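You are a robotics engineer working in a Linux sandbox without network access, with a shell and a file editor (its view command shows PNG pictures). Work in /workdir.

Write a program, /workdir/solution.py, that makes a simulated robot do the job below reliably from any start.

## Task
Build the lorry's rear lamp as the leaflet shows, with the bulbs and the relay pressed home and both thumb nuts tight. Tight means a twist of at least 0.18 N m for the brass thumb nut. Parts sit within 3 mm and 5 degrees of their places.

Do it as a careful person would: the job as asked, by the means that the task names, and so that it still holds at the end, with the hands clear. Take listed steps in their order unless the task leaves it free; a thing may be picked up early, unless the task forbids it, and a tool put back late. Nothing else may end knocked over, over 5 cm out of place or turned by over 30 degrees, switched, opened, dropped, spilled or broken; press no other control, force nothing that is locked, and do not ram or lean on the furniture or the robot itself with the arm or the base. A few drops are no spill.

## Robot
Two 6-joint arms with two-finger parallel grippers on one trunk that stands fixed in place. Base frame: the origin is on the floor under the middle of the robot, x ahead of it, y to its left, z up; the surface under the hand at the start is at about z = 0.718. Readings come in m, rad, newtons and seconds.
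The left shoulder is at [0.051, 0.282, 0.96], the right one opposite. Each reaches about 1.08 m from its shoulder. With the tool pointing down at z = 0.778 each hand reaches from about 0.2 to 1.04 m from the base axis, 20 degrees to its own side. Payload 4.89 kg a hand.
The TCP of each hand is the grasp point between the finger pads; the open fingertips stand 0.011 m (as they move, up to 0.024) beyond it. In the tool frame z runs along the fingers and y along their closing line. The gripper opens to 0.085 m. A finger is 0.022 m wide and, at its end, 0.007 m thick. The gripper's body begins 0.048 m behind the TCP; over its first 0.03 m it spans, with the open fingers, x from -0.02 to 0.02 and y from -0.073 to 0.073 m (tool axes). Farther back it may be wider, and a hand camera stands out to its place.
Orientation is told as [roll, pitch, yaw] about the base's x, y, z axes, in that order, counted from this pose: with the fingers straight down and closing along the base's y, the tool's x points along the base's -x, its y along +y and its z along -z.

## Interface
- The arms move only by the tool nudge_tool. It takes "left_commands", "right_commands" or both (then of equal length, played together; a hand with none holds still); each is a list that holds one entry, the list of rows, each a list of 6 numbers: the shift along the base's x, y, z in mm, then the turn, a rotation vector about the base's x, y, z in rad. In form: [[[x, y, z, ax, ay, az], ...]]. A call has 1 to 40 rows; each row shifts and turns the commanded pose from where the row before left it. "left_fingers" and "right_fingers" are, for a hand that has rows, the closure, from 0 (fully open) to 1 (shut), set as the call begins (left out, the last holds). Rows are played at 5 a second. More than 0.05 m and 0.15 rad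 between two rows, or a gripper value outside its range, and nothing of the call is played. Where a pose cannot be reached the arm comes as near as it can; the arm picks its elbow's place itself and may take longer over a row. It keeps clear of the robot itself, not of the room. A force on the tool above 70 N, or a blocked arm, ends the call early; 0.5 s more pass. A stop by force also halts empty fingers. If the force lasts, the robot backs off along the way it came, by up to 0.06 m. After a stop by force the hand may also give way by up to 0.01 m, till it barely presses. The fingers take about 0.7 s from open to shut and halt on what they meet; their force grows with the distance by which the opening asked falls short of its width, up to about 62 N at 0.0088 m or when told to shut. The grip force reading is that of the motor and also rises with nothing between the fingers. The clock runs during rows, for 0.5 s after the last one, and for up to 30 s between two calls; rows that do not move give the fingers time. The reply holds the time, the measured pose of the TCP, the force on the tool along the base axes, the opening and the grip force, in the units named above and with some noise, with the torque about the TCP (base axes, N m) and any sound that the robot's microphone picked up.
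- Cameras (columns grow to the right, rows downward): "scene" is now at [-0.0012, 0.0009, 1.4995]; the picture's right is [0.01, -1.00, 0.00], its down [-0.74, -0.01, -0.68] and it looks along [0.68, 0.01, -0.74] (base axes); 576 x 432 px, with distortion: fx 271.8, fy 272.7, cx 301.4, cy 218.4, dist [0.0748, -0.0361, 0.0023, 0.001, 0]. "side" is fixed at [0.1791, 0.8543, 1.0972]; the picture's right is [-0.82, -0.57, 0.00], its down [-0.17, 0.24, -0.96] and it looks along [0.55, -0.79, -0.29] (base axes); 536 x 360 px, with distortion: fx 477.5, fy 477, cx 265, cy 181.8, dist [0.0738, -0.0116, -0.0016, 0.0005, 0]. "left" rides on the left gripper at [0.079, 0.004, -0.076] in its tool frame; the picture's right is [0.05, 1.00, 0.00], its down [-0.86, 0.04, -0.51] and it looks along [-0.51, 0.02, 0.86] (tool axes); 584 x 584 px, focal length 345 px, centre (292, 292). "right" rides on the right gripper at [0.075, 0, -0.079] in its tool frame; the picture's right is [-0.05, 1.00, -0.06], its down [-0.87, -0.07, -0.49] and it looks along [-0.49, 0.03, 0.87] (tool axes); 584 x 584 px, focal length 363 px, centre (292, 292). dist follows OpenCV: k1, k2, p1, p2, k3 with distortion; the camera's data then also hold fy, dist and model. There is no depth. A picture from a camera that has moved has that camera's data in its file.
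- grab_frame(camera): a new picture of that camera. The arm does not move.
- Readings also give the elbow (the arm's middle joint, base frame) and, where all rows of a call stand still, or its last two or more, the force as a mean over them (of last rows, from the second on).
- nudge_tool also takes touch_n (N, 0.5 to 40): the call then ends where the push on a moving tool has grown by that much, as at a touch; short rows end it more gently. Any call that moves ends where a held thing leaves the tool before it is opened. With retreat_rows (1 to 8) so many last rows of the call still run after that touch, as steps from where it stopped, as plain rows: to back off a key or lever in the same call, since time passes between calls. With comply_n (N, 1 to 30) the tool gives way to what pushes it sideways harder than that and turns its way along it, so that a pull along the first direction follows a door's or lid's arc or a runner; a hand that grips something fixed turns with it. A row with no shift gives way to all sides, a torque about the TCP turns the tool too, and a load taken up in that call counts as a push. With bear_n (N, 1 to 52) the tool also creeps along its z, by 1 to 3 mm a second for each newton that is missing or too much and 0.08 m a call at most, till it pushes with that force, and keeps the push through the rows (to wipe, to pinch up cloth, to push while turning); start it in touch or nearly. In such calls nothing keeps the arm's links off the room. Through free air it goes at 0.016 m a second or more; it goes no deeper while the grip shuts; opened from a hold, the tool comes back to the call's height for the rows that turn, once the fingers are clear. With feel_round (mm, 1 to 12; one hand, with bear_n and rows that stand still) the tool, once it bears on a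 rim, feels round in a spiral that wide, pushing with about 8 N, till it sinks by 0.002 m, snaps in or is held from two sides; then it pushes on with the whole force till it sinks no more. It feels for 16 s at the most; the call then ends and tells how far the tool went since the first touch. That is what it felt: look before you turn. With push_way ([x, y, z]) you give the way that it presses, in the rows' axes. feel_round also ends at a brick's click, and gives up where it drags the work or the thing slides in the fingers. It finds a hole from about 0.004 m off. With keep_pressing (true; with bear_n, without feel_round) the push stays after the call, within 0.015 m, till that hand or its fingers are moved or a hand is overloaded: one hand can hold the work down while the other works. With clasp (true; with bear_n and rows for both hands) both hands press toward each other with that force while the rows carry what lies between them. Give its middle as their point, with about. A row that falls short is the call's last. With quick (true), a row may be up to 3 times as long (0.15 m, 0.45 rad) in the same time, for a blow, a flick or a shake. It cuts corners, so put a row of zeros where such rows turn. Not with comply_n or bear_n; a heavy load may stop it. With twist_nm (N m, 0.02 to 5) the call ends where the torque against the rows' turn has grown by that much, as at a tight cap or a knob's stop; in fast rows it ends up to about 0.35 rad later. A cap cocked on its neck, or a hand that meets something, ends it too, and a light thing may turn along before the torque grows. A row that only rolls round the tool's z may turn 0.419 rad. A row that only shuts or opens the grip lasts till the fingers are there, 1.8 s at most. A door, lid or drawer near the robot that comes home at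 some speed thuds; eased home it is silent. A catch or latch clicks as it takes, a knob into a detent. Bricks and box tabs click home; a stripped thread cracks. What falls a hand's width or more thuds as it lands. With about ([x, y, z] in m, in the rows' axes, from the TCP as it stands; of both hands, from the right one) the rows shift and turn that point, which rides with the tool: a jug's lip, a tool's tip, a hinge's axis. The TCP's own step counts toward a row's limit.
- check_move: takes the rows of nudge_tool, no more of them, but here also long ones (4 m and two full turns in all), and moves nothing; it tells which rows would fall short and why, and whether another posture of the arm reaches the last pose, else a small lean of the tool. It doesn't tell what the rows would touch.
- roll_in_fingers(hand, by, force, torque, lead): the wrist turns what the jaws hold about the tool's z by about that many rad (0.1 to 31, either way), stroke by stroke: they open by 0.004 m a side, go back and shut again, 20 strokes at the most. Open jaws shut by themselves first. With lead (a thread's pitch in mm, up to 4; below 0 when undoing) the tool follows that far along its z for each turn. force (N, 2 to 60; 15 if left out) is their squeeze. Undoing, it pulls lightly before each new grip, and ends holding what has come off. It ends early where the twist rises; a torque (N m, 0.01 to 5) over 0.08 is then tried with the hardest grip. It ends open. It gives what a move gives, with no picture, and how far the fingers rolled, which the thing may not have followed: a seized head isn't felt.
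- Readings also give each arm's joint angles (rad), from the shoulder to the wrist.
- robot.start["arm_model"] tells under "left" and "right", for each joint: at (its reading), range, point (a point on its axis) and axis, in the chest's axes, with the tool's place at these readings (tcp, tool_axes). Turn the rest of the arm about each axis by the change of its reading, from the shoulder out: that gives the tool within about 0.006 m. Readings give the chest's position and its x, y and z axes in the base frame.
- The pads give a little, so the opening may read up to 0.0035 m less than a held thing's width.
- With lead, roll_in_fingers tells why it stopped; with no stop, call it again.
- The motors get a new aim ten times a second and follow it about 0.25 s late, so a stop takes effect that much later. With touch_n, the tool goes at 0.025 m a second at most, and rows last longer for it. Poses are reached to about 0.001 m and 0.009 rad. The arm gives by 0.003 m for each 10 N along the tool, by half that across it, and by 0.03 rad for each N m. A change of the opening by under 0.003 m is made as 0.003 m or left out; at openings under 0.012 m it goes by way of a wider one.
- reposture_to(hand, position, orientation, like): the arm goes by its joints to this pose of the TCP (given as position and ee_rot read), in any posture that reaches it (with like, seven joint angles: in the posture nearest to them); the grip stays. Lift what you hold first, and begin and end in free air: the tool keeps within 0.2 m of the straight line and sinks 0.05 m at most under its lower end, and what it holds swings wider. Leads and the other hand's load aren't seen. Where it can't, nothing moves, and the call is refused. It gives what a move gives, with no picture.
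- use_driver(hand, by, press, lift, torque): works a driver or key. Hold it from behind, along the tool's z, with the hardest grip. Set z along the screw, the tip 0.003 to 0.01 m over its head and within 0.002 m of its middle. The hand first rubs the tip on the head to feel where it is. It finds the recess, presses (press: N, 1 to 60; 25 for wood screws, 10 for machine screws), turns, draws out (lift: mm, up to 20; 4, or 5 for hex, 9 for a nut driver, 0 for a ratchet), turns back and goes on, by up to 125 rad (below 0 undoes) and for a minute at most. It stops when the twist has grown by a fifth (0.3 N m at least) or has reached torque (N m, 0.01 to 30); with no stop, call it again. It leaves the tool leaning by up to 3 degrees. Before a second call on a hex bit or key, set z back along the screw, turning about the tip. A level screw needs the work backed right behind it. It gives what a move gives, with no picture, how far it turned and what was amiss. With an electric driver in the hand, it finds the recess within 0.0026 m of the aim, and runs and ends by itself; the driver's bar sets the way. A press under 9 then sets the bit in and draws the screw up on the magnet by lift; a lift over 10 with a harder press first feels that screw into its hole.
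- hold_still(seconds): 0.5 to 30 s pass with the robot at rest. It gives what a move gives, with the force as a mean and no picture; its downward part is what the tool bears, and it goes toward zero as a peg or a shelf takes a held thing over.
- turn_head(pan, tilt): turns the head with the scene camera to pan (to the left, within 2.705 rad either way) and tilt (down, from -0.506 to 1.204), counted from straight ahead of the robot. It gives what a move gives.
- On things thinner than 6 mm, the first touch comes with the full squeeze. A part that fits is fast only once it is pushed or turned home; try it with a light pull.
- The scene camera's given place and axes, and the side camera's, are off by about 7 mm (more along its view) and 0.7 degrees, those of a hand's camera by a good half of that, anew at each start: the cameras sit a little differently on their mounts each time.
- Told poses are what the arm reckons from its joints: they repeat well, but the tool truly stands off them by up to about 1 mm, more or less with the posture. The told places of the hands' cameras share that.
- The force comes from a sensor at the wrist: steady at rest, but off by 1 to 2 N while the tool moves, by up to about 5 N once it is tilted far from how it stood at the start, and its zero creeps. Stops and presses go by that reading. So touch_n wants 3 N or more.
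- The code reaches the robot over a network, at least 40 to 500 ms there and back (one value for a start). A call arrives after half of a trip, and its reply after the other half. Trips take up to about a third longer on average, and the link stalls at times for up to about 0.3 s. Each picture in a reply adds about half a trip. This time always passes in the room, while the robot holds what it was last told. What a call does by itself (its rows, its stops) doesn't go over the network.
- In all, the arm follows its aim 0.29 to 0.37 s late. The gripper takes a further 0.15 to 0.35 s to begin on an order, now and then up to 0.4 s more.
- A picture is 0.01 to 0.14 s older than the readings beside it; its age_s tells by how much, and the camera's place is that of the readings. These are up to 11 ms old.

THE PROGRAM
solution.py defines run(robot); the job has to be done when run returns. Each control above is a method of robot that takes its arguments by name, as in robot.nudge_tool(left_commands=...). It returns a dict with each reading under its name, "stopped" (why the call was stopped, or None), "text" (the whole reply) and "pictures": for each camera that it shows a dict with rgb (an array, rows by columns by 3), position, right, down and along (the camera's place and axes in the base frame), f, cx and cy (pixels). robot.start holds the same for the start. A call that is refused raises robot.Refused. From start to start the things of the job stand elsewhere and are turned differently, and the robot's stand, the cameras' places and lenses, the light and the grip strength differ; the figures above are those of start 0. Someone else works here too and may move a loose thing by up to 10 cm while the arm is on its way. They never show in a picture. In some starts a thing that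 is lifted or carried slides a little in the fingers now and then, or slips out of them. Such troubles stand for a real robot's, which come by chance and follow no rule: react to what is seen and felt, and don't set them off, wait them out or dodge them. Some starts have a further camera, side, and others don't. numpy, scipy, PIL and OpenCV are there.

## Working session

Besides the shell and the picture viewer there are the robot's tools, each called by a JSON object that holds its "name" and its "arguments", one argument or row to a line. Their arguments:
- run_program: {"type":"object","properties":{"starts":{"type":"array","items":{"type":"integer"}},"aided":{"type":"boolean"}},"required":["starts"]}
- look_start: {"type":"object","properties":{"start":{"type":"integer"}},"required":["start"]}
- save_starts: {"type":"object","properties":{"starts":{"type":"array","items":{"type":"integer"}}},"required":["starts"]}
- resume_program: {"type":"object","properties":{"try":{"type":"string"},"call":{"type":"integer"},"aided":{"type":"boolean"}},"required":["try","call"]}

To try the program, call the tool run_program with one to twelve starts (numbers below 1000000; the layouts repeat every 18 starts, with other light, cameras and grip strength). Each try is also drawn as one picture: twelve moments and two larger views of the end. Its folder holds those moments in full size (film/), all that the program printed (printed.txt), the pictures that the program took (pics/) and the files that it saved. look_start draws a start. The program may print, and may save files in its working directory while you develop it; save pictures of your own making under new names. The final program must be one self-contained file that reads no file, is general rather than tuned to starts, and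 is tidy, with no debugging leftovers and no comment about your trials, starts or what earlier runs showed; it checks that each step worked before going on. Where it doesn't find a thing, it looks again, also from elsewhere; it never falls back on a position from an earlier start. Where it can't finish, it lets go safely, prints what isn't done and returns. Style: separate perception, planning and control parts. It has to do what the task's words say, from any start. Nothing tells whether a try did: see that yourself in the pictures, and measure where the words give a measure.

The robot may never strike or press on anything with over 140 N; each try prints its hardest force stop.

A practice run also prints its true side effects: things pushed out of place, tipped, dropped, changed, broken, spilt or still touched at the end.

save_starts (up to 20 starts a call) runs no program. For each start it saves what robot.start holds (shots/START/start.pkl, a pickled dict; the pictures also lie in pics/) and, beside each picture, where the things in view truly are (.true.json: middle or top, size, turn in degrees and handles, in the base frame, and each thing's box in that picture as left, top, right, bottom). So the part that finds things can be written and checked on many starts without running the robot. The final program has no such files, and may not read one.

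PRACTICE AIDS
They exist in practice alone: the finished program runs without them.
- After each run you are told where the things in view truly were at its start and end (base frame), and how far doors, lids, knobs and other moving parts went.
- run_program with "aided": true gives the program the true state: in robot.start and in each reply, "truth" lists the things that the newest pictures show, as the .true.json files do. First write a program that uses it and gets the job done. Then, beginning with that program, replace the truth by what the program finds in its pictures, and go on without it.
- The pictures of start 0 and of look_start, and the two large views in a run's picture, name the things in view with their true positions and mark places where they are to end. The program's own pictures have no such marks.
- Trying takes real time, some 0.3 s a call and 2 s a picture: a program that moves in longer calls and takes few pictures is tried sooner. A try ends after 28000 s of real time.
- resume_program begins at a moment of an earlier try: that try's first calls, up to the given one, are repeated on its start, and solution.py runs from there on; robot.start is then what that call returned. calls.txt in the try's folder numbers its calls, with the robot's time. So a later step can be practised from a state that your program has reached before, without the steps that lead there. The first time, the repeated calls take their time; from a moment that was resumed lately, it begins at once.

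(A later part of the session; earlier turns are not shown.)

```bash
cd /workdir; ls; wc -l src/*.py; cat src/n_fitter.py
```

```text
__pycache__
dev
dump.py
pics
runs
shots
solution.py
src
src_015
start0
   99 src/a_head.py
  298 src/b_shapes.py
  205 src/c_edges.py
  201 src/d_site.py
  299 src/e_parts.py
  110 src/g_reach.py
  151 src/h_plans.py
  136 src/k_control.py
  162 src/m_scout.py
  186 src/n_fitter.py
   50 src/z_job.py
 1897 total


# ======================================================================================
# Control: handling the parts
# ======================================================================================

class Fitter:
    """Picks parts up, sets them in, presses them home and tightens them."""

    NUT_TORQUE = 0.3
    HARDEST_PRESS = 54.0

    def __init__(self, arms, scout):
        self.arms, self.scout, self.site, self.kit = arms, scout, scout.site, scout.site.kit

    def bring(self, part, seat):
        """Takes a part to its seat, with as many looks and new grips as that needs."""
        shunned, why = [], "it kept needing a new grip"
        for attempt in range(12):
            try:
                self.scout.inspect(part, attempt)
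                if part.is_in(seat):
                    return
                plan = plan_transfer([hand.arm for hand in self.arms.hands], self.site, part, seat, shunned)
                if plan is None:
                    raise Mishap("no grip has room")
                shunned.append(plan.pick.tool)
                hand = self.arms.hand_of(plan.arm)
                self.take(hand, part, plan)
                self.set_down(hand, plan)
                if plan.place is seat and self.scout.sees_in(part, seat):
                    return
            except Mishap as mishap:
                why = str(mishap)
                self.let_go()
                self.scout.follow_housing()
        raise Trouble(f"a {part.kind.name} did not get to its seat: {why}")

    def take(self, hand, part, plan):
        """Grips a part, provided it still lies where it was seen."""
        tool, width = plan.pick.tool, plan.grip.width
        self.arms.travel(hand, clear_of(tool, part.kind, part.pose), self.site.obstacles(), plan.pick.opening)
        hand.settle()
        view = mask_lenses(self.site, part, hand.look())
        if view.sees(part.middle) and not seen_at(self.kit, part.kind, part.pose, view):
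            raise Mishap("it was no longer where it had been seen")
        if not hand.move([tool], 0.005, touch_n=5):
            hand.settle()
        if norm(hand.tool.p - tool.p) > 3 * MM:
            raise Mishap("the fingers did not get round it")
        hand.set_fingers(width - SQUEEZE)
        if abs(hand.opening - width) > 3 * MM:
            hand.set_fingers(max(plan.pick.opening, hand.opening + 6 * MM))
            raise Mishap("the fingers did not close on it")
        miss = hand.tool.inverse() @ tool
        hand.part, hand.grip, hand.width = part, plan.grip, hand.opening
        hand.held = Pose(miss.p * (1, 0, 1), miss.R) @ plan.grip.pose.inverse()

    def set_down(self, hand, plan):
        """Sets the held part in its place and lets go. What sits fast there, or is the bezel half on, stays."""
        place = plan.place
        tool = plan.put.tool.shifted(-EZ * place.release) @ (hand.held @ plan.grip.pose).inverse()
        above = tool.shifted(EZ * (place.rim + 0.016))
        is_there = norm(flat(tool.p - hand.aim.p)) < 0.01
        if not is_there or self.draw_out(hand, above):
            self.arms.travel(hand, above, self.site.obstacles(hand.part))
            height = self.lower(hand, tool, place)
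            stays = -4 * MM < height < (place.rim - 6 * MM if place.ledge else place.inside)
            if not stays and self.draw_out(hand, above):
                raise Mishap("it would not go in")
            hand.shift(EZ * max(place.release - height, 0.5 * MM), stride=0.005)
        self.release(hand, plan.put.opening, place.release)

    def draw_out(self, hand, above):
        """Lifts the held part, unless it proves to sit fast. Gives whether it came."""
        start = hand.aim
        if hand.move([above], 0.005, touch_n=7) and hand.holds:
            hand.move([start], 0.005, rest=1)
            return False
        return True

    def lower(self, hand, tool, place):
        """Lowers the held part till it rests, feeling for its seat if it lands short. Gives how high it then is."""
        def height():
            if not hand.holds:
                raise Mishap("it slipped out of the fingers")
            return (hand.tool.p - tool.p)[2]

        def touch_down():
            hand.shift(-EZ * (height() + 0.008), stride=0.003, touch_n=5)

        height()
        stopped = hand.move([tool.shifted(EZ * (place.rim + 0.008))], 0.005, touch_n=5)
        if not stopped:
            hand.settle()
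        for rim in (place.rim, place.ledge) if place.ledge else ():
            stopped = stopped or hand.move([tool.shifted(EZ * (rim + 0.006))], 0.003, touch_n=5)
            stopped = stopped or hand.follow(wiggle(hand.aim, 0.01), touch_n=10)
        touch_down()
        for reach in (4, 6):
            if height() > place.inside:
                hand.play([REST] * 2, bear_n=8, feel_round=reach, push_way=[0, 0, -1])
                hand.aim = Pose(hand.tool.p, hand.aim.R)
                touch_down()
        return height()

    def release(self, hand, opening, drop=0.0):
        """Opens the fingers, notes where the part will rest and lifts the hand clear of it."""
        part, hand.part = hand.part, None
        pose = (hand.tool @ hand.held).shifted(-drop * EZ)
        part.pose = pose if hand.holds else part.kind.resting(pose.R, self.site.floor(part.kind.middle(pose)))
        hand.set_fingers(opening)
        hand.move([clear_of(hand.aim, part.kind, pose)], 0.012, rest=1)

    def let_go(self):
        """Frees the working hand: what it still holds is put down in the open."""
        hand = self.arms.working
        if hand.part and hand.holds:
            hand.part.pose = hand.tool @ hand.held
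            above = plan_aside(hand.arm, hand.grip, self.site, hand.part).put.tool.shifted(0.035 * EZ)
            corners = route(hand.arm, hand.aim, above, self.site.obstacles(hand.part), hand.opening, hand.load)
            hand.move(corners, 0.03, rest=1)
            if hand.holds:
                hand.shift(-0.05 * EZ, stride=0.003, touch_n=5)
        if hand.part:
            self.release(hand, hand.width + 0.012)
        else:
            hand.shift(way_up(hand.aim) * 0.03, stride=0.012)

    def hover_over(self, point, width, part):
        """Brings an upright hand above a point that its fingertips are to reach. Gives the hand and that pose."""
        tools = [Pose(point + EZ * fingertip(width), turn(EZ * yaw * DEG) @ TOOL_DOWN) for yaw in range(0, 360, 15)]
        options = [(best_stance(hand.arm, tools, width, self.site.obstacles(part)), hand) for hand in self.arms.hands]
        stance, hand = min(options, key=lambda option: option[0].cost - (option[1] is self.arms.working))
        if not stance.tool:
            raise Trouble(f"there is no room for the hand at a {part.kind.name}")
        above = clear_of(stance.tool, part.kind, part.pose)
        self.arms.travel(hand, above, self.site.obstacles(), min(stance.opening, width + 0.01))
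        hand.play([REST] * 3)
        hand.settle()
        return hand, stance.tool

    def press_home(self, part, seat):
        """Presses on a part's top with shut fingers, ever harder, till it has snapped in and well beyond."""
        hand, tool = self.hover_over(seat.at(seat.home + part.kind.height).p, 0.0, part)
        above, idle, enough, snapped = hand.aim, hand.force[2], self.HARDEST_PRESS, False

        def feel_top():
            touched = hand.move([tool.shifted(-0.006 * EZ)], 0.002, touch_n=4)
            return (hand.tool.p - tool.p)[2] if touched else -np.inf

        if not -3 * MM < feel_top() < min(4.5 * MM, seat.rim) - seat.home:
            raise Mishap("it did not stand in its socket")
        for _ in range(18):
            stopped = hand.shift(-0.0025 * EZ)
            if not snapped and any(sound in hand.heard for sound in ("snap", "click")):
                snapped, enough = True, min(enough, hand.force[2] - idle + 12)
            if stopped or hand.force[2] - idle > enough:
                break
        hand.move([above], 0.01, rest=1)
        proud = feel_top()
        hand.move([above], 0.01, rest=1)
        if not -3 * MM < proud < (2.2 if snapped else 1.2) * MM:
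            raise Mishap("it did not snap home")
        if not self.scout.sees_in(part, seat, seat.home):
            raise Mishap("it was not seen in its socket")

    def tighten(self, nut, seat):
        """Runs a thumb nut down its stud till it is tight on the bezel, and tries it once more."""
        hand, tool = self.hover_over(seat.at(seat.home + 7 * self.kit.mm).p, nut.kind.grips[0].width, nut)
        stops = []
        for _ in range(7):
            upright = Pose(tool.p, swing(hand.aim.z, -EZ) @ hand.aim.R)
            if hand.move([upright], 0.004, touch_n=5) and norm(hand.tool.p - tool.p) > 3 * MM:
                raise Mishap("the fingers did not get round it")
            hand.settle()
            stopped = hand.call("roll_in_fingers", hand=hand.side, by=20, force=15, torque=self.NUT_TORQUE, lead=1.0)
            hand.aim = hand.tool
            stops += [stopped] if stopped else []
            if len(stops) == 2:
                break
        hand.move([clear_of(hand.aim, nut.kind, seat.pose)], 0.012, rest=1)
        if not any("torque asked" in why for why in stops):
            raise Mishap("it did not come tight")
        if not self.scout.sees_in(nut, seat, seat.home):
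            raise Mishap("it was not seen down on the bezel")
```

```bash
cd /workdir; cat src/a_head.py src/k_control.py src/z_job.py
```

```text
"""Builds the lorry's rear lamp: reflectors, bulbs, lenses, bezel, thumb nuts, relay.

The file has five parts: geometry and the kit's shapes, perception, planning, control and the job.
Lengths are metres; the kit's drawings are in millimetres and are scaled to the kit as it is seen.
"""
import functools
import itertools
from collections import namedtuple

import cv2
import numpy as np
from scipy import ndimage, optimize
from scipy.spatial.transform import Rotation

MM = 0.001
DEG = np.pi / 180
EX, EY, EZ = np.eye(3)


# ======================================================================================
# Geometry
# ======================================================================================

def unit(v):
    return v / np.maximum(np.linalg.norm(v, axis=-1, keepdims=True), 1e-12)


def norm(v):
    return float(np.linalg.norm(v))


def cross(a, b):
    return np.array([a[1] * b[2] - a[2] * b[1], a[2] * b[0] - a[0] * b[2], a[0] * b[1] - a[1] * b[0]])


def flat(v):
    return np.asarray(v) * [1, 1, 0]


def heading(angle):
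    return np.array([np.cos(angle), np.sin(angle), 0.0])


def bearing(v):
    return float(np.arctan2(v[1], v[0]))


def wrap(angle):
    return (angle + np.pi) % (2 * np.pi) - np.pi


def turn(rotvec):
    return cv2.Rodrigues(np.asarray(rotvec, float))[0]


def rotvec_of(matrix):
    return Rotation.from_matrix(matrix).as_rotvec()


def angle_between(a, b):
    return float(np.arctan2(norm(cross(a, b)), np.dot(a, b)))


def swing(a, b):
    """The smallest rotation that takes direction a to direction b."""
    axis = cross(a, b)
    if norm(axis) < 1e-9:
        axis = cross(a, EX if abs(a[0]) < 0.9 else EY)
    return turn(unit(axis) * angle_between(a, b))


class Pose:
    """A place p and axes R (columns)."""

    def __init__(self, p=(0, 0, 0), R=np.eye(3)):
        self.p, self.R = np.array(p, float), np.array(R, float)

    x = property(lambda self: self.R[:, 0])
    y = property(lambda self: self.R[:, 1])
    z = property(lambda self: self.R[:, 2])

    def __matmul__(self, other):
        return Pose(self.p + self.R @ other.p, self.R @ other.R)

    def inverse(self):
        return Pose(-self.R.T @ self.p, self.R.T)

    def to_world(self, points):
        return np.asarray(points) @ self.R.T + self.p

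    def to_local(self, points):
        return (np.asarray(points) - self.p) @ self.R

    def shifted(self, by):
        return Pose(self.p + by, self.R)

    def turned(self, R, about=None):
        about = self.p if about is None else about
        return Pose(about + R @ (self.p - about), R @ self.R)


# ======================================================================================
# Control: the arms and hands
# ======================================================================================

REST = np.zeros(6)
SQUEEZE = 5 * MM
TABLE_HEIGHT = 0.72


class Mishap(Exception):
    """A move didn't go as planned; it is worth looking and trying again."""


class Trouble(Exception):
    """The job can't go on."""


class Hand:
    """Moves one arm, works its fingers and takes its pictures.

    `part` is what it holds, by `grip`, at the pose `held` in tool axes and with the fingers `width` apart.
    """

    def __init__(self, robot, side, readings):
        self.robot, self.side, self.readings = robot, side, readings
        chest = Pose(readings["chest position"], np.array(readings["chest axes"]).T)
        self.arm = Arm(readings["arm_model"][side], chest)
        self.mount_error, self.bias, self.heard = Pose(), np.zeros(3), ""
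        self.part = self.grip = self.held = self.width = None
        self.aim = self.tool
        self.camera = self.tool.inverse() @ View(readings["pictures"][side]).told

    def reading(self, name):
        return np.array(self.readings[f"{self.side}_{name}"])

    @property
    def tool(self):
        axes = Rotation.from_euler("xyz", self.reading("ee_rot")).as_matrix() @ TOOL_DOWN
        return Pose(self.reading("position") + self.bias, axes)

    opening = property(lambda self: float(self.reading("opening")))
    force = property(lambda self: self.reading("wrist_force"))
    holds = property(lambda self: self.opening > self.width - 3 * MM and self.reading("gripper_force") > 6)
    load = property(lambda self: self.held.to_world(self.part.kind.points) if self.part else None)

    def call(self, control, **arguments):
        """Runs one of the robot's controls. Gives why it stopped early, or None."""
        reply = getattr(self.robot, control)(**arguments)
        self.readings.update(reply)
        self.heard = str(reply.get("heard") or "")
        return reply["stopped"]

    def play(self, rows, opening=None, **how):
        if opening is not None:
            how[f"{self.side}_fingers"] = float(np.clip(1 - opening / OPEN, 0, 1))
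        return self.call("nudge_tool", **{f"{self.side}_commands": [np.array(rows, float).tolist()]}, **how)

    def move(self, corners, stride=0.04, rest=0, **how):
        """Goes through the corners, pausing at each. Gives why it stopped early, or None."""
        poses = [self.aim]
        for corner in corners:
            if norm(corner.p - poses[-1].p) + norm(corner.R - poses[-1].R) > 1e-6:
                poses += poses[1:][-1:]
                poses += self.arm.between(poses[-1], corner, stride, 0.3 if how.get("quick") else 0.13)
        return self.follow(poses[1:], rest, **how)

    def follow(self, path, rest=0, **how):
        """Goes through the poses of a path, five in a second. Gives why it stopped early, or None."""
        poses = [self.aim] + path
        rows = [np.r_[(b.p - a.p) / MM, rotvec_of(b.R @ a.R.T)] for a, b in zip(poses, poses[1:])] + [REST] * rest
        for first in range(0, len(rows), 40):
            stopped = self.play(rows[first:first + 40], **how)
            if stopped:
                self.aim = self.tool
                return stopped
        self.aim = poses[-1]
        return None

    def shift(self, by, **how):
        return self.move([self.aim.shifted(by)], **how)

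    def settle(self):
        """Trims the arm until it stands at its aim."""
        for gain in (1.0, 0.7, 0.5):
            miss, skew = self.aim.p - self.tool.p, rotvec_of(self.aim.R @ self.tool.R.T)
            if norm(miss) < 0.6 * MM and norm(skew) < 0.008:
                return
            row = gain * np.r_[miss / MM, skew]
            self.play([row / max(1, norm(miss) / 0.04, norm(skew) / 0.12), REST])
        if norm(self.aim.p - self.tool.p) > 4 * MM:
            self.aim = self.tool
            raise Mishap("the arm did not get there")

    def set_fingers(self, opening):
        self.play([REST] * 2, opening)
        self.play([REST])

    def look(self):
        picture = self.robot.grab_frame(camera=self.side)["pictures"][self.side]
        return View(dict(picture, position=picture["position"] + self.bias), self.mount_error, self.tool, self.opening)


class Arms:
    """Both arms, of which one works while the other waits at its berth."""

    def __init__(self, robot):
        readings = dict(robot.start)
        self.hands = [Hand(robot, side, readings) for side in ("left", "right")]
        self.skyline = Obstacles([Solid.box(((0, 2), (-2, 2), (0, TABLE_HEIGHT + 0.1)))])
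        self.working = None

    def hand_of(self, arm):
        return next(hand for hand in self.hands if hand.arm is arm)

    def nearest(self, point):
        return min(self.hands, key=lambda hand: norm(hand.arm.shoulder - point) - 0.08 * (hand is self.working))

    def park(self, hand):
        hand.move(route(hand.arm, hand.aim, hand.arm.berth, self.skyline, OPEN), 0.05, quick=True)

    def travel(self, hand, goal, obstacles, opening=None):
        """Takes a hand round the obstacles to a pose, gently if it holds something."""
        if self.working not in (None, hand):
            self.park(self.working)
        self.working = hand
        corners = route(hand.arm, hand.aim, goal, obstacles, max(hand.opening, opening or 0), hand.load)
        if hand.part:
            stopped = hand.move(corners, 0.03, rest=1)
        else:
            stopped = hand.move(corners, 0.05, rest=1, opening=opening, quick=True)
        if stopped:
            raise Mishap(stopped)
        if norm(hand.tool.p - goal.p) > 6 * MM:
            hand.settle()


# ======================================================================================
# The job
# ======================================================================================

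def leaflet_steps(site):
    """The steps in the leaflet's order, each as its name, the kind and colour of its part, and its seat."""
    for kind, seats in site.seats.items():
        sides = {1: [""], 2: ["left ", "right "], 3: ["left ", "middle ", "right "]}[len(seats)]
        for index, seat in enumerate(seats):
            yield sides[index] + kind.name, kind, LENS_COLOURS[index] if kind is site.kit.lens else None, seat


def do_step(fitter, kind, colour, seat):
    """Fits one part, the one with most room round it, and makes it fast if it is to be."""
    site, kit, why = fitter.site, fitter.kit, None
    loose = [part for part in site.parts if part.kind is kind and not part.seated and colour in (None, part.colour)]
    part = max(loose, key=lambda part: elbow_room(site, part))
    fasten = {kit.bulb: fitter.press_home, kit.relay: fitter.press_home, kit.nut: fitter.tighten}.get(kind)
    for _ in range(3):
        try:
            fitter.bring(part, seat)
            if fasten:
                fasten(part, seat)
            part.seated = True
            return
        except Mishap as mishap:
            why = mishap
            fitter.let_go()
            fitter.scout.follow_housing()
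    raise Trouble(f"a {kind.name} is not fast: {why}")


def run(robot):
    arms, fitter, to_do = Arms(robot), None, ["the whole lamp"]
    try:
        scout = Scout(robot, arms)
        steps = list(leaflet_steps(scout.set_up()))
        fitter, to_do = Fitter(arms, scout), [name for name, *_ in steps]
        for name, *step in steps:
            do_step(fitter, *step)
            to_do.remove(name)
    except (Trouble, Mishap, robot.Refused) as trouble:
        print(f"Stopped: {trouble}.")
        if fitter:
            fitter.let_go()
    if arms.working:
        arms.park(arms.working)
    print("Not done: " + ", ".join(to_do) + "." if to_do else "The lamp is built.")
```

```bash
cd /workdir; cat src/h_plans.py src/m_scout.py src/g_reach.py
```

```text
# ======================================================================================
# Planning: views, grips and where to put things
# ======================================================================================

def plan_view(arm, camera, site, target, distance, yaw, tilt, row):
    """A tool pose from which the hand's camera sees the target, as near to this distance, yaw and tilt as can be."""
    skyline, screens = site.skyline(), Obstacles(site.others)
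    sideways = cross(unit(flat(target - arm.shoulder)), EZ)
    choices = itertools.product((0, 8, 16, 24, 32, 40, 50), (0, 20, -20, 40, -40, 65, -65, 90, -90, 130, -130),
                                (0, 15, 30, 50, 80))
    for lean, spin, farther in sorted(choices, key=lambda choice: 2 * choice[0] + abs(choice[1]) + 0.5 * choice[2]):
        R = turn(sideways * lean * DEG) @ turn(EZ * (yaw + spin * DEG)) @ turn(tilt) @ TOOL_DOWN
        tool = Pose(target - R @ (unit(camera.R @ [0, row, 1]) * (distance + farther * MM) + camera.p), R)
        sight = np.linspace(target, tool.to_world(camera.p), 20)[5:]
        if (arm.spare(tool) > 0 and room_for(arm, tool, OPEN, skyline) > 0.012
                and screens.distances(sight).min() > 0.005):
            return tool
    return None


Stance = namedtuple("Stance", "cost tool opening")
Transfer = namedtuple("Transfer", "cost arm grip pick put place")


def way_up(tool):
    """The direction nearest to straight up that runs along the finger pads."""
    return unit(EZ - tool.y * tool.y[2])


def strain(arm, tool):
    """How awkward a pose is for an arm."""
    tilt = np.arccos(np.clip(-tool.z[2], -1, 1))
    spare = arm.spare(tool) if tilt < 62 * DEG and abs(tool.y[2]) < 0.5 else -1
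    if spare < 0:
        return np.inf
    return ((tilt / (40 * DEG)) ** 2 + 0.4 * (arm.roll(tool) / np.pi) ** 2 + max(0, 1 - spare / 0.03)
            + max(0, -2 * arm.outward @ tool.p))


def crowding(gap, ample):
    """The cost of a narrow gap. The fingers may brush a thing only where nothing else will do."""
    return (ample / max(gap, 1.2 * MM)) ** 2 + 8 * max(1.2 - gap / MM, 0) if gap > -1.5 * MM else np.inf


def best_stance(arm, tools, width, obstacles, shunned=()):
    """Of these tool poses round a thing of this width, the easiest and least crowded, with the opening to use."""
    best = Stance(np.inf, None, None)
    for cost, tool in sorted(((strain(arm, tool), tool) for tool in tools), key=lambda option: option[0]):
        if cost + 0.15 >= best.cost:
            break
        cost += sum(3 for other in shunned if norm(other.p - tool.p) < 0.015 and norm(other.R - tool.R) < 0.5)
        cost += crowding(room_for(arm, tool, width, obstacles), 2 * MM)
        if cost >= best.cost:
            continue
        for margin, price in ((16 * MM, 0.0), (10 * MM, 0.3), (6 * MM, 1.2)) if width else ((0, 0),):
            opening = min(width + margin, OPEN)
            beside = min(room_for(arm, tool.shifted(way_up(tool) * rise), opening, obstacles, beside=True)
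                         for rise in (0, 0.025))
            total = cost + price + crowding(beside, 5 * MM)
            if total < best.cost:
                best = Stance(total, tool, opening)
            if beside > 9 * MM:
                break
    return best


def stances(holds, kind, place, obstacles, shunned=()):
    """For each pair of arm and grip that can take or leave a part at this place, the best way to."""
    pose = place.at(place.release)
    if kind.is_round:
        pose = Pose(pose.p, turn(EZ * bearing(pose.z)) @ turn(EY * angle_between(pose.z, EZ)))
    spun = [pose @ spin for spin in kind.spins]
    found = {(arm, grip): best_stance(arm, [at @ grip.pose for at in spun], grip.width, obstacles, shunned)
             for arm, grip in holds}
    return {hold: stance for hold, stance in found.items() if stance.tool}


def transfers(picks, puts, place):
    return [Transfer(grip.cost + pick.cost + puts[arm, grip].cost, arm, grip, pick, puts[arm, grip], place)
            for (arm, grip), pick in picks.items() if (arm, grip) in puts]


def elbow_room(site, part):
    """How far a part's middle is from the nearest thing beside it."""
    if not part.pose:
        return -1.0
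    return site.obstacles(part).distances(part.middle[None], above=site.floor(part.middle)[2] + MM)[0]


def free_spots(site, part, near):
    """Roomy points of the table in front of the board, the nearest first."""
    spots = site.floor(np.array([site.at(x, y).p for x in range(-330, 331, 55) for y in (-160, -210)]))
    room = site.obstacles(part).distances(spots + 3 * MM * EZ, above=spots[0, 2] + MM)
    costs = np.linalg.norm(spots - near, axis=1) + 10 * np.maximum(0.085 - room, 0)
    return spots[np.argsort(costs)]


def stopovers(site, part):
    """Places in the open where a part can be put down for a new grip, the upright ones first."""
    kind, pose, spot = part.kind, part.pose, free_spots(site, part, part.middle)[0]
    if kind is site.kit.bezel:
        return [Place(site.cradle)]
    spin = turn(EZ * np.round(np.arctan2(pose.y[2], -pose.x[2]) / (90 * DEG)) * 90 * DEG)
    tilts = {min(kind.tilts, key=lambda tilt: abs(tilt - near)) for near in (0, 90, angle_between(pose.z, EZ) / DEG)}
    return [Place(kind.resting(rest.R @ spin, spot)) for rest in kind.rests(sorted(tilts), range(0, 360, 45))]


def plan_transfer(arms, site, part, seat, shunned=()):
    """The next leg of a part's way to its seat: straight there, or to where it can be gripped better."""
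    kind, obstacles, detour = part.kind, site.obstacles(part), 3.0
    holds = list(itertools.product(arms, kind.grips))
    picks = stances(holds, kind, Place(part.pose), obstacles, shunned)
    options = [(leg.cost, leg) for leg in transfers(picks, stances(picks, kind, seat, obstacles), seat)]
    if min((cost for cost, _ in options), default=np.inf) > 2.5 * detour:
        to_go = {hold: stance.cost for hold, stance in stances(holds, kind, seat, obstacles).items()}
        for place in stopovers(site, part):
            there = stances(holds, kind, place, obstacles)
            onward = detour + min((there[arm, grip].cost + grip.cost + to_go[arm, grip]
                                   for arm, grip in there.keys() & to_go.keys()), default=40.0)
            to_go.update({hold: min(stance.cost + onward, to_go.get(hold, np.inf)) for hold, stance in there.items()})
            options += [(leg.cost + onward, leg) for leg in transfers(picks, there, place)]
    return min(options, key=lambda option: option[0], default=(0, None))[1]


def plan_aside(arm, grip, site, part):
    """Where an arm can put down the part that it holds: at a stopover, or else just as it is held."""
    obstacles, here = site.obstacles(part), {(arm, grip): Stance(0, None, None)}
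    legs = [leg for place in stopovers(site, part)
            for leg in transfers(here, stances(here, part.kind, place, obstacles), place)]
    if not legs:
        pose = part.kind.resting(part.pose.R, free_spots(site, part, part.middle)[0])
        legs = transfers(here, {(arm, grip): Stance(0, pose @ grip.pose, min(grip.width + 0.01, OPEN))}, Place(pose))
    return min(legs, key=lambda leg: leg.cost - 5 * leg.place.pose.z[2])


def clear_of(tool, kind, pose):
    """The pose on the way up from a grip at which the fingertips are well above the part."""
    top = pose.to_world(kind.points)[:, 2].max()
    tips = tool.to_world(hand_balls(0)[:, :3])[:, 2].min()
    return tool.shifted(way_up(tool) * (top - tips + 0.016))


def wiggle(tool, depth):
    """A slow path down by this much in small loops and swivels, on which a part finds its way over a rim."""
    seconds = np.arange(1, 120) / 5
    fade = np.clip(np.minimum(seconds, seconds[-1] - seconds), 0, 1)
    x, y, yaw = fade * np.sin(2 * np.pi * seconds / np.array([[1.7], [2.3], [3.1]]))
    shifts = np.column_stack([1.5 * MM * x, 1.5 * MM * y, -depth * seconds / seconds[-1]])
    return [tool.shifted(shift).turned(turn(EZ * swivel * 0.7 * DEG)) for shift, swivel in zip(shifts, yaw)]


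# ======================================================================================
# Control: looking round
# ======================================================================================

class Scout:
    """Takes the cameras to where they are needed and keeps the site up to date."""

    # For the left hand: x and y in the housing's drawing, distance, yaw, tilts about the base's x and y, picture row.
    CALIBRATION = [(-20, 0, 0.30, 0, 0, 0, 0.0), (-20, 0, 0.25, 0, 0, -22, -0.25), (-20, 0, 0.25, 0, -25, 0, -0.25),
                   (-20, 0, 0.21, 0, 0, 0, -0.45), (-20, 0, 0.27, -80, 0, 0, -0.25), (-20, 0, 0.25, -150, 0, 0, -0.25),
                   (-20, 0, 0.25, -40, 0, 15, -0.25), (-20, 0, 0.25, 70, 0, 0, -0.25),
                   (-30, -170, 0.35, 0, 0, 15, -0.2), (-220, -120, 0.35, 0, 0, 15, -0.2),
                   (-220, 80, 0.35, 0, 0, 15, -0.2)]
    SURVEY = [(-60, 130), (-60, -190), (-260, -170), (-430, -150), (-430, 50), (-250, 40), (-290, 240), (-440, 240)]

    def __init__(self, robot, arms):
        self.robot, self.arms, self.site = robot, arms, None

    def look(self, hand, target, distance, yaw=0, tilt=(0, 0), row=-0.25):
        """A list of one view of the target, or of none if the hand can't get one."""
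        mirror = hand.arm.outward[1]
        tool = plan_view(hand.arm, hand.camera, self.site, target, distance, mirror * yaw * DEG,
                         np.array([mirror * tilt[0], tilt[1], 0]) * DEG, row)
        if tool is None:
            return []
        try:
            self.arms.travel(hand, tool, self.site.skyline(), OPEN)
        except Mishap:
            return []
        return [hand.look()]

    def overview(self):
        """The head camera's picture, with the arms out of the way, and the housing's rough pose in it."""
        for hand in self.arms.hands:
            self.arms.park(hand)
        for head in (None, (0.0, 0.85), (0.25, 0.75), (-0.25, 0.95)):
            if head:
                self.robot.turn_head(pan=head[0], tilt=head[1])
            view = View(self.robot.grab_frame(camera="scene")["pictures"]["scene"])
            pose, score = spot_housing(view, TABLE_HEIGHT + 0.02)
            if score > 0.4:
                return view, pose
        raise Trouble("the lamp's housing is not to be seen")

    def measure_housing(self, hand):
        """Calibrates a hand's camera on the housing. Gives the housing's pose and the kit's scale."""
        guess = self.site.housing
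        for farther in (0.0, 0.04, 0.02):
            views = []
            for x, y, distance, yaw, *tilt, row in self.CALIBRATION:
                target = guess.to_world(np.array([hand.arm.outward[1] * x, y, 0]) * self.site.kit.mm)
                views += self.look(hand, target, distance + farther, yaw, tilt, row)
            hand.mount_error, pose, scale, scores = calibrate(views, guess)
            if (scores > 0.35).sum() >= 7:
                return pose, scale
            guess = self.overview()[1]
        raise Trouble("the lamp's housing can't be measured")

    def set_up(self):
        """Finds the housing, what stands round it, and the parts."""
        overview, pose = self.overview()
        self.site, views = Site(pose, Kit(0.97)), []
        for hand in reversed(self.arms.hands):
            pose, scale = self.measure_housing(hand)
            if not views:
                self.site = Site(pose, Kit(scale))
            elif norm(self.site.frame.p - pose.p) < 4 * MM:
                hand.bias = self.site.frame.p - pose.p
                hand.aim = hand.aim.shifted(hand.bias)
                frame = Pose(self.site.frame.p, turn(EZ * bearing(pose.x + self.site.frame.x)))
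                self.site = Site(frame, Kit((scale + self.site.kit.scale) / 2))
            self.arms.skyline = self.site.skyline()
            views += self.survey(hand)
        site = self.site
        site.leaflet = find_leaflet(site, best_views(views, site.at(0, 230).p, 0.2, 8))
        site.cloth = find_cloth(site, overview)
        self.follow_housing()
        self.take_stock(views, site.parts)
        return site

    def take_stock(self, views, parts):
        """Finds these parts afresh, kind by kind, in views of the whole table."""
        site = self.site
        for part in parts:
            part.pose = None
        for thorough, kind in itertools.product((False, True), dict.fromkeys(part.kind for part in site.parts)):
            missing = [part for part in parts if part.kind is kind and not part.pose]
            tiles = self.tiles(site.cradle.p, 0.16) if kind is site.kit.bezel and not thorough else self.tiles()
            if missing:
                find_parts(site, missing, views, tiles, thorough)

    def follow_housing(self):
        """Looks whether the housing, which lies loose, has moved, and notes where to."""
        site = self.site
        for reach in (0.0, 0.03, 0.12):
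            views = self.look(self.arms.working, site.housing.p, 0.28 + 0.5 * reach, row=-0.15)
            pose = housing_near(site, views, reach)
            if pose:
                if norm(pose.p - site.housing.p) > 0.4 * MM or angle_between(pose.x, site.housing.x) > 0.15 * DEG:
                    site.move_housing(pose)
                return
        raise Trouble("the lamp's housing is no longer to be seen")

    def survey(self, hand, yaw=0):
        return [view for x, y in self.SURVEY
                for view in self.look(hand, self.site.at(hand.arm.outward[1] * x, y, -15).p, 0.3, yaw, (0, 15), -0.2)]

    def tiles(self, near=np.zeros(3), within=np.inf):
        """The middles of squares that cover the table, or the part of it near a point."""
        spots = [self.site.at(x, y).p for x in range(-495, 590, 90) for y in range(-300, 420, 90)
                 if abs(x) > 160 or y < 250]
        return [self.site.floor(spot) for spot in spots if norm(flat(spot - near)) < within]

    def whereabouts(self, part, last):
        """Where a part may be: where it last was, the likeliest places round there, then those all over the table."""
        for attempt in range(0 if last else 2, 5):
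            if attempt < 2:
                yield last
                hand, spot = self.arms.nearest(last.p), self.site.floor(part.kind.middle(last))
                views = [view for yaw, tilt in ((-45, 15), (45, 15), (0, -10))
                         for view in self.look(hand, spot, 0.3, yaw + 50 * attempt, (0, tilt), -0.15)]
                tiles = self.tiles(spot, 0.19)
            else:
                views = [view for hand in self.arms.hands for view in self.survey(hand, 30 * (attempt % 3 - 1))]
                tiles = self.tiles()
                self.take_stock(views, [part] + [other for other in self.site.parts if not other.seated])
                if part.pose:
                    yield part.pose
            for thorough in (False, True):
                for pose, _ in candidates(self.site, [part], views, tiles, thorough)[:2]:
                    yield pose

    def close_ups(self, part, aside):
        """A steep view of a part, and a slanting one from about the side on which its tilt shows best."""
        hand, distance = self.arms.nearest(part.middle), 0.175 + 0.55 * part.kind.radius
        across = hand.arm.outward[1] * wrap(2 * bearing(part.pose.z) + np.pi) / 2 / DEG
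        yaw = aside + (across if abs(part.pose.z[2]) < 0.7 else 30)
        slanting = self.look(hand, part.middle, distance + 0.02, yaw, (0, -20), -0.2)
        return self.look(hand, part.middle, distance, yaw - np.copysign(70, yaw), (0, 0), -0.3) + slanting

    def inspect(self, part, earlier_looks):
        """Measures a part from close by, each time from other sides, and searches for it if it isn't where it was."""
        tried = []
        for guess in self.whereabouts(part, part.pose):
            spot = part.kind.middle(guess)
            looks = sum(norm(spot - other) < 0.008 for other in tried)
            part.pose = guess
            views = self.close_ups(part, (0, -25, 25)[(earlier_looks + looks) % 3]) if looks < 3 else []
            part.pose = examine(self.site, part, views) if views else None
            if part.pose:
                return
            tried.append(spot)
        raise Trouble(f"a {part.kind.name} is not to be found")

    def sees_in(self, part, seat, height=0.0):
        """Whether the working hand, from where it is, sees the part at this height in its seat."""
        view = self.arms.working.look()
        self.follow_housing()
        part.pose = seat.at(height)
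        return seen_at(self.site.kit, part.kind, part.pose, mask_lenses(self.site, part, view))


# ======================================================================================
# Planning: what an arm reaches, and what is in its way
# ======================================================================================

class Arm:
    """The links of one arm, measured off the robot's own model of it."""

    def __init__(self, model, chest):
        point, axis = chest.to_world(model["point"]), np.array(model["axis"]) @ chest.R.T
        self.shoulder = point[0]
        self.length = sum(norm(cross(point[j] - point[i], axis[1])) for i, j in ((1, 3), (3, 4)))
        self.offset = (point[5] - point[0]) @ axis[1]
        self.wrist = norm(cross(point[6] - point[5], axis[6]))
        self.hand = norm(cross(chest.to_world(model["tcp"]) - point[5], axis[5]))
        self.roll_limit = model["range"][6][1]
        self.outward = EY * np.sign(self.shoulder[1])
        self.berth = Pose((0.45, 0, 1.0) + 0.5 * self.outward, TOOL_DOWN)

    def wrist_axes(self, p, z):
        """The normal of the arm's plane, and the way from the first wrist joint to the tool's axis."""
        out = flat(p - self.hand * z - self.shoulder)
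        normal = heading(bearing(out) + np.arccos(np.clip(self.offset / norm(out), -1, 1)))
        return normal, unit(cross(z, normal))

    def roll(self, tool):
        back = -self.wrist_axes(tool.p, tool.z)[1]
        return float(np.arctan2(cross(back, tool.x) @ tool.z, back @ tool.x))

    def pose(self, p, z, roll):
        x = turn(z * roll) @ -self.wrist_axes(p, z)[1]
        return Pose(p, np.column_stack([x, cross(z, x), z]))

    def spare(self, tool):
        """How much play the arm has at this pose; below zero where it is out of reach or too near the robot."""
        normal, ahead = self.wrist_axes(tool.p, tool.z)
        span = tool.p - self.hand * tool.z - self.wrist * ahead - self.offset * normal - self.shoulder
        if abs(self.roll(tool)) > self.roll_limit - 0.2 or abs(normal @ tool.z) > 0.8:
            return -1.0
        other_hand = norm(flat(tool.p - self.berth.p * (1, -1, 1)))
        nearest = 0.15 + max(-0.7 * span[2], min(-span @ self.outward - 0.3, 0.14), 0)
        return min(self.length - 0.012 - norm(span), span[0] - nearest, other_hand - 0.24, tool.p @ self.outward + 0.38)

    def balls(self, tool):
        """The wrist and the forearm's end as rows of x, y, z, radius."""
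        normal, ahead = self.wrist_axes(tool.p, tool.z)
        joint = tool.p - self.hand * tool.z - self.wrist * ahead
        centres = [joint + ahead * k for k in (-0.02, 0.04)]
        centres += [joint - self.offset * normal * k for k in (0.4, 0.8, 1.1)]
        return np.column_stack([centres, np.full(len(centres), 0.048)])

    def between(self, a, b, stride, swivel=0.12):
        """Poses from a to b, no farther apart than stride and swivel, along which the wrist never winds up."""
        rolls, tilt = (self.roll(a), self.roll(b)), rotvec_of(swing(a.z, b.z))
        sweep = angle_between(self.wrist_axes(a.p, a.z)[0], self.wrist_axes(b.p, b.z)[0])
        count = int(max(norm(b.p - a.p) / stride, (abs(rolls[1] - rolls[0]) + 1.5 * norm(tilt) + sweep) / swivel)) + 1
        return [self.pose(a.p + t * (b.p - a.p), turn(t * tilt) @ a.z, rolls[0] + t * (rolls[1] - rolls[0]))
                for t in np.arange(1, count + 1) / count]


@functools.lru_cache(None)
def hand_balls(opening_mm):
    """The hand as rows of x, y, z, radius in tool axes: points on the fingers, balls in its body and camera."""
    sections = finger_sections(opening_mm * MM)
    at = np.r_[0, 1, 1.25, 1.5, 1.75, 2, 3, 4, 4.25, 4.5, 4.75, 5]
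    slices = np.column_stack([np.interp(at, np.arange(len(sections)), column) for column in sections.T])
    rows = [(half * i, side * y, z, 0) for z, half, inner, outer in slices
            for i in (-1, -0.5, 0, 0.5, 1) for y in (inner, outer) for side in (1, -1)]
    rows += [(0, y, -0.068, 0.02) for y in (-0.02, 0, 0.02)]
    rows += [(0, 0, z, 0.044) for z in np.arange(-0.125, -0.28, -0.035)]
    rows += [(x, y, -0.1, 0.023) for x in (0.082, 0.05, -0.04) for y in (-0.008, 0.008)]
    return np.array(rows)


def room_for(arm, tool, opening, obstacles, load=None, beside=False):
    """The least gap between the obstacles and the wrist, the hand and its load (points in tool axes).

    With `beside`, what lies wholly below the hand doesn't count.
    """
    balls = hand_balls(round(opening / MM))
    if load is not None:
        balls = np.vstack([balls, np.pad(load, ((0, 0), (0, 1)))])
    balls = np.vstack([np.column_stack([tool.to_world(balls[:, :3]), balls[:, 3]]), arm.balls(tool)])
    gaps = obstacles.distances(balls[:, :3], balls[:, 2].min() if beside else -np.inf) - balls[:, 3]
    return float(gaps.min())


def route(arm, start, goal, obstacles, opening, load=None):
    """Corners of a way up from the start, across and down to the goal: the lowest one that is clear."""
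    def gap(tool):
        return room_for(arm, tool, opening, obstacles, load) if arm.spare(tool) > -0.01 else -1.0

    def raised(tool, height):
        up = tool.shifted(EZ * max(height - tool.p[2], 0))
        return up.shifted(unit(flat(arm.shoulder - up.p)) * np.clip(-1.3 * arm.spare(up), 0, 0.06))

    at_ends, across, best = min(0.02, gap(start), gap(goal)) - 0.003, 0.012 if load is None else 0.03, (-np.inf, None)
    for drawn_in, rise in itertools.product((0, 0.12), (0, 0.025, 0.05, 0.08, 0.12, 0.18)):
        height = max(start.p[2], goal.p[2]) + rise
        corners = [raised(start, height), raised(goal, height), goal]
        if drawn_in:
            corners[1:1] = [corner.shifted(-drawn_in * EX) for corner in corners[:2]]
        up, *over, down = (min(map(gap, arm.between(a, b, 0.02, 0.2))) for a, b in zip([start] + corners, corners))
        margin = min(up - at_ends, min(over) - across, down - at_ends)
        if margin >= 0:
            return corners
        if margin > best[0]:
            best = margin, corners
    return best[1]
```

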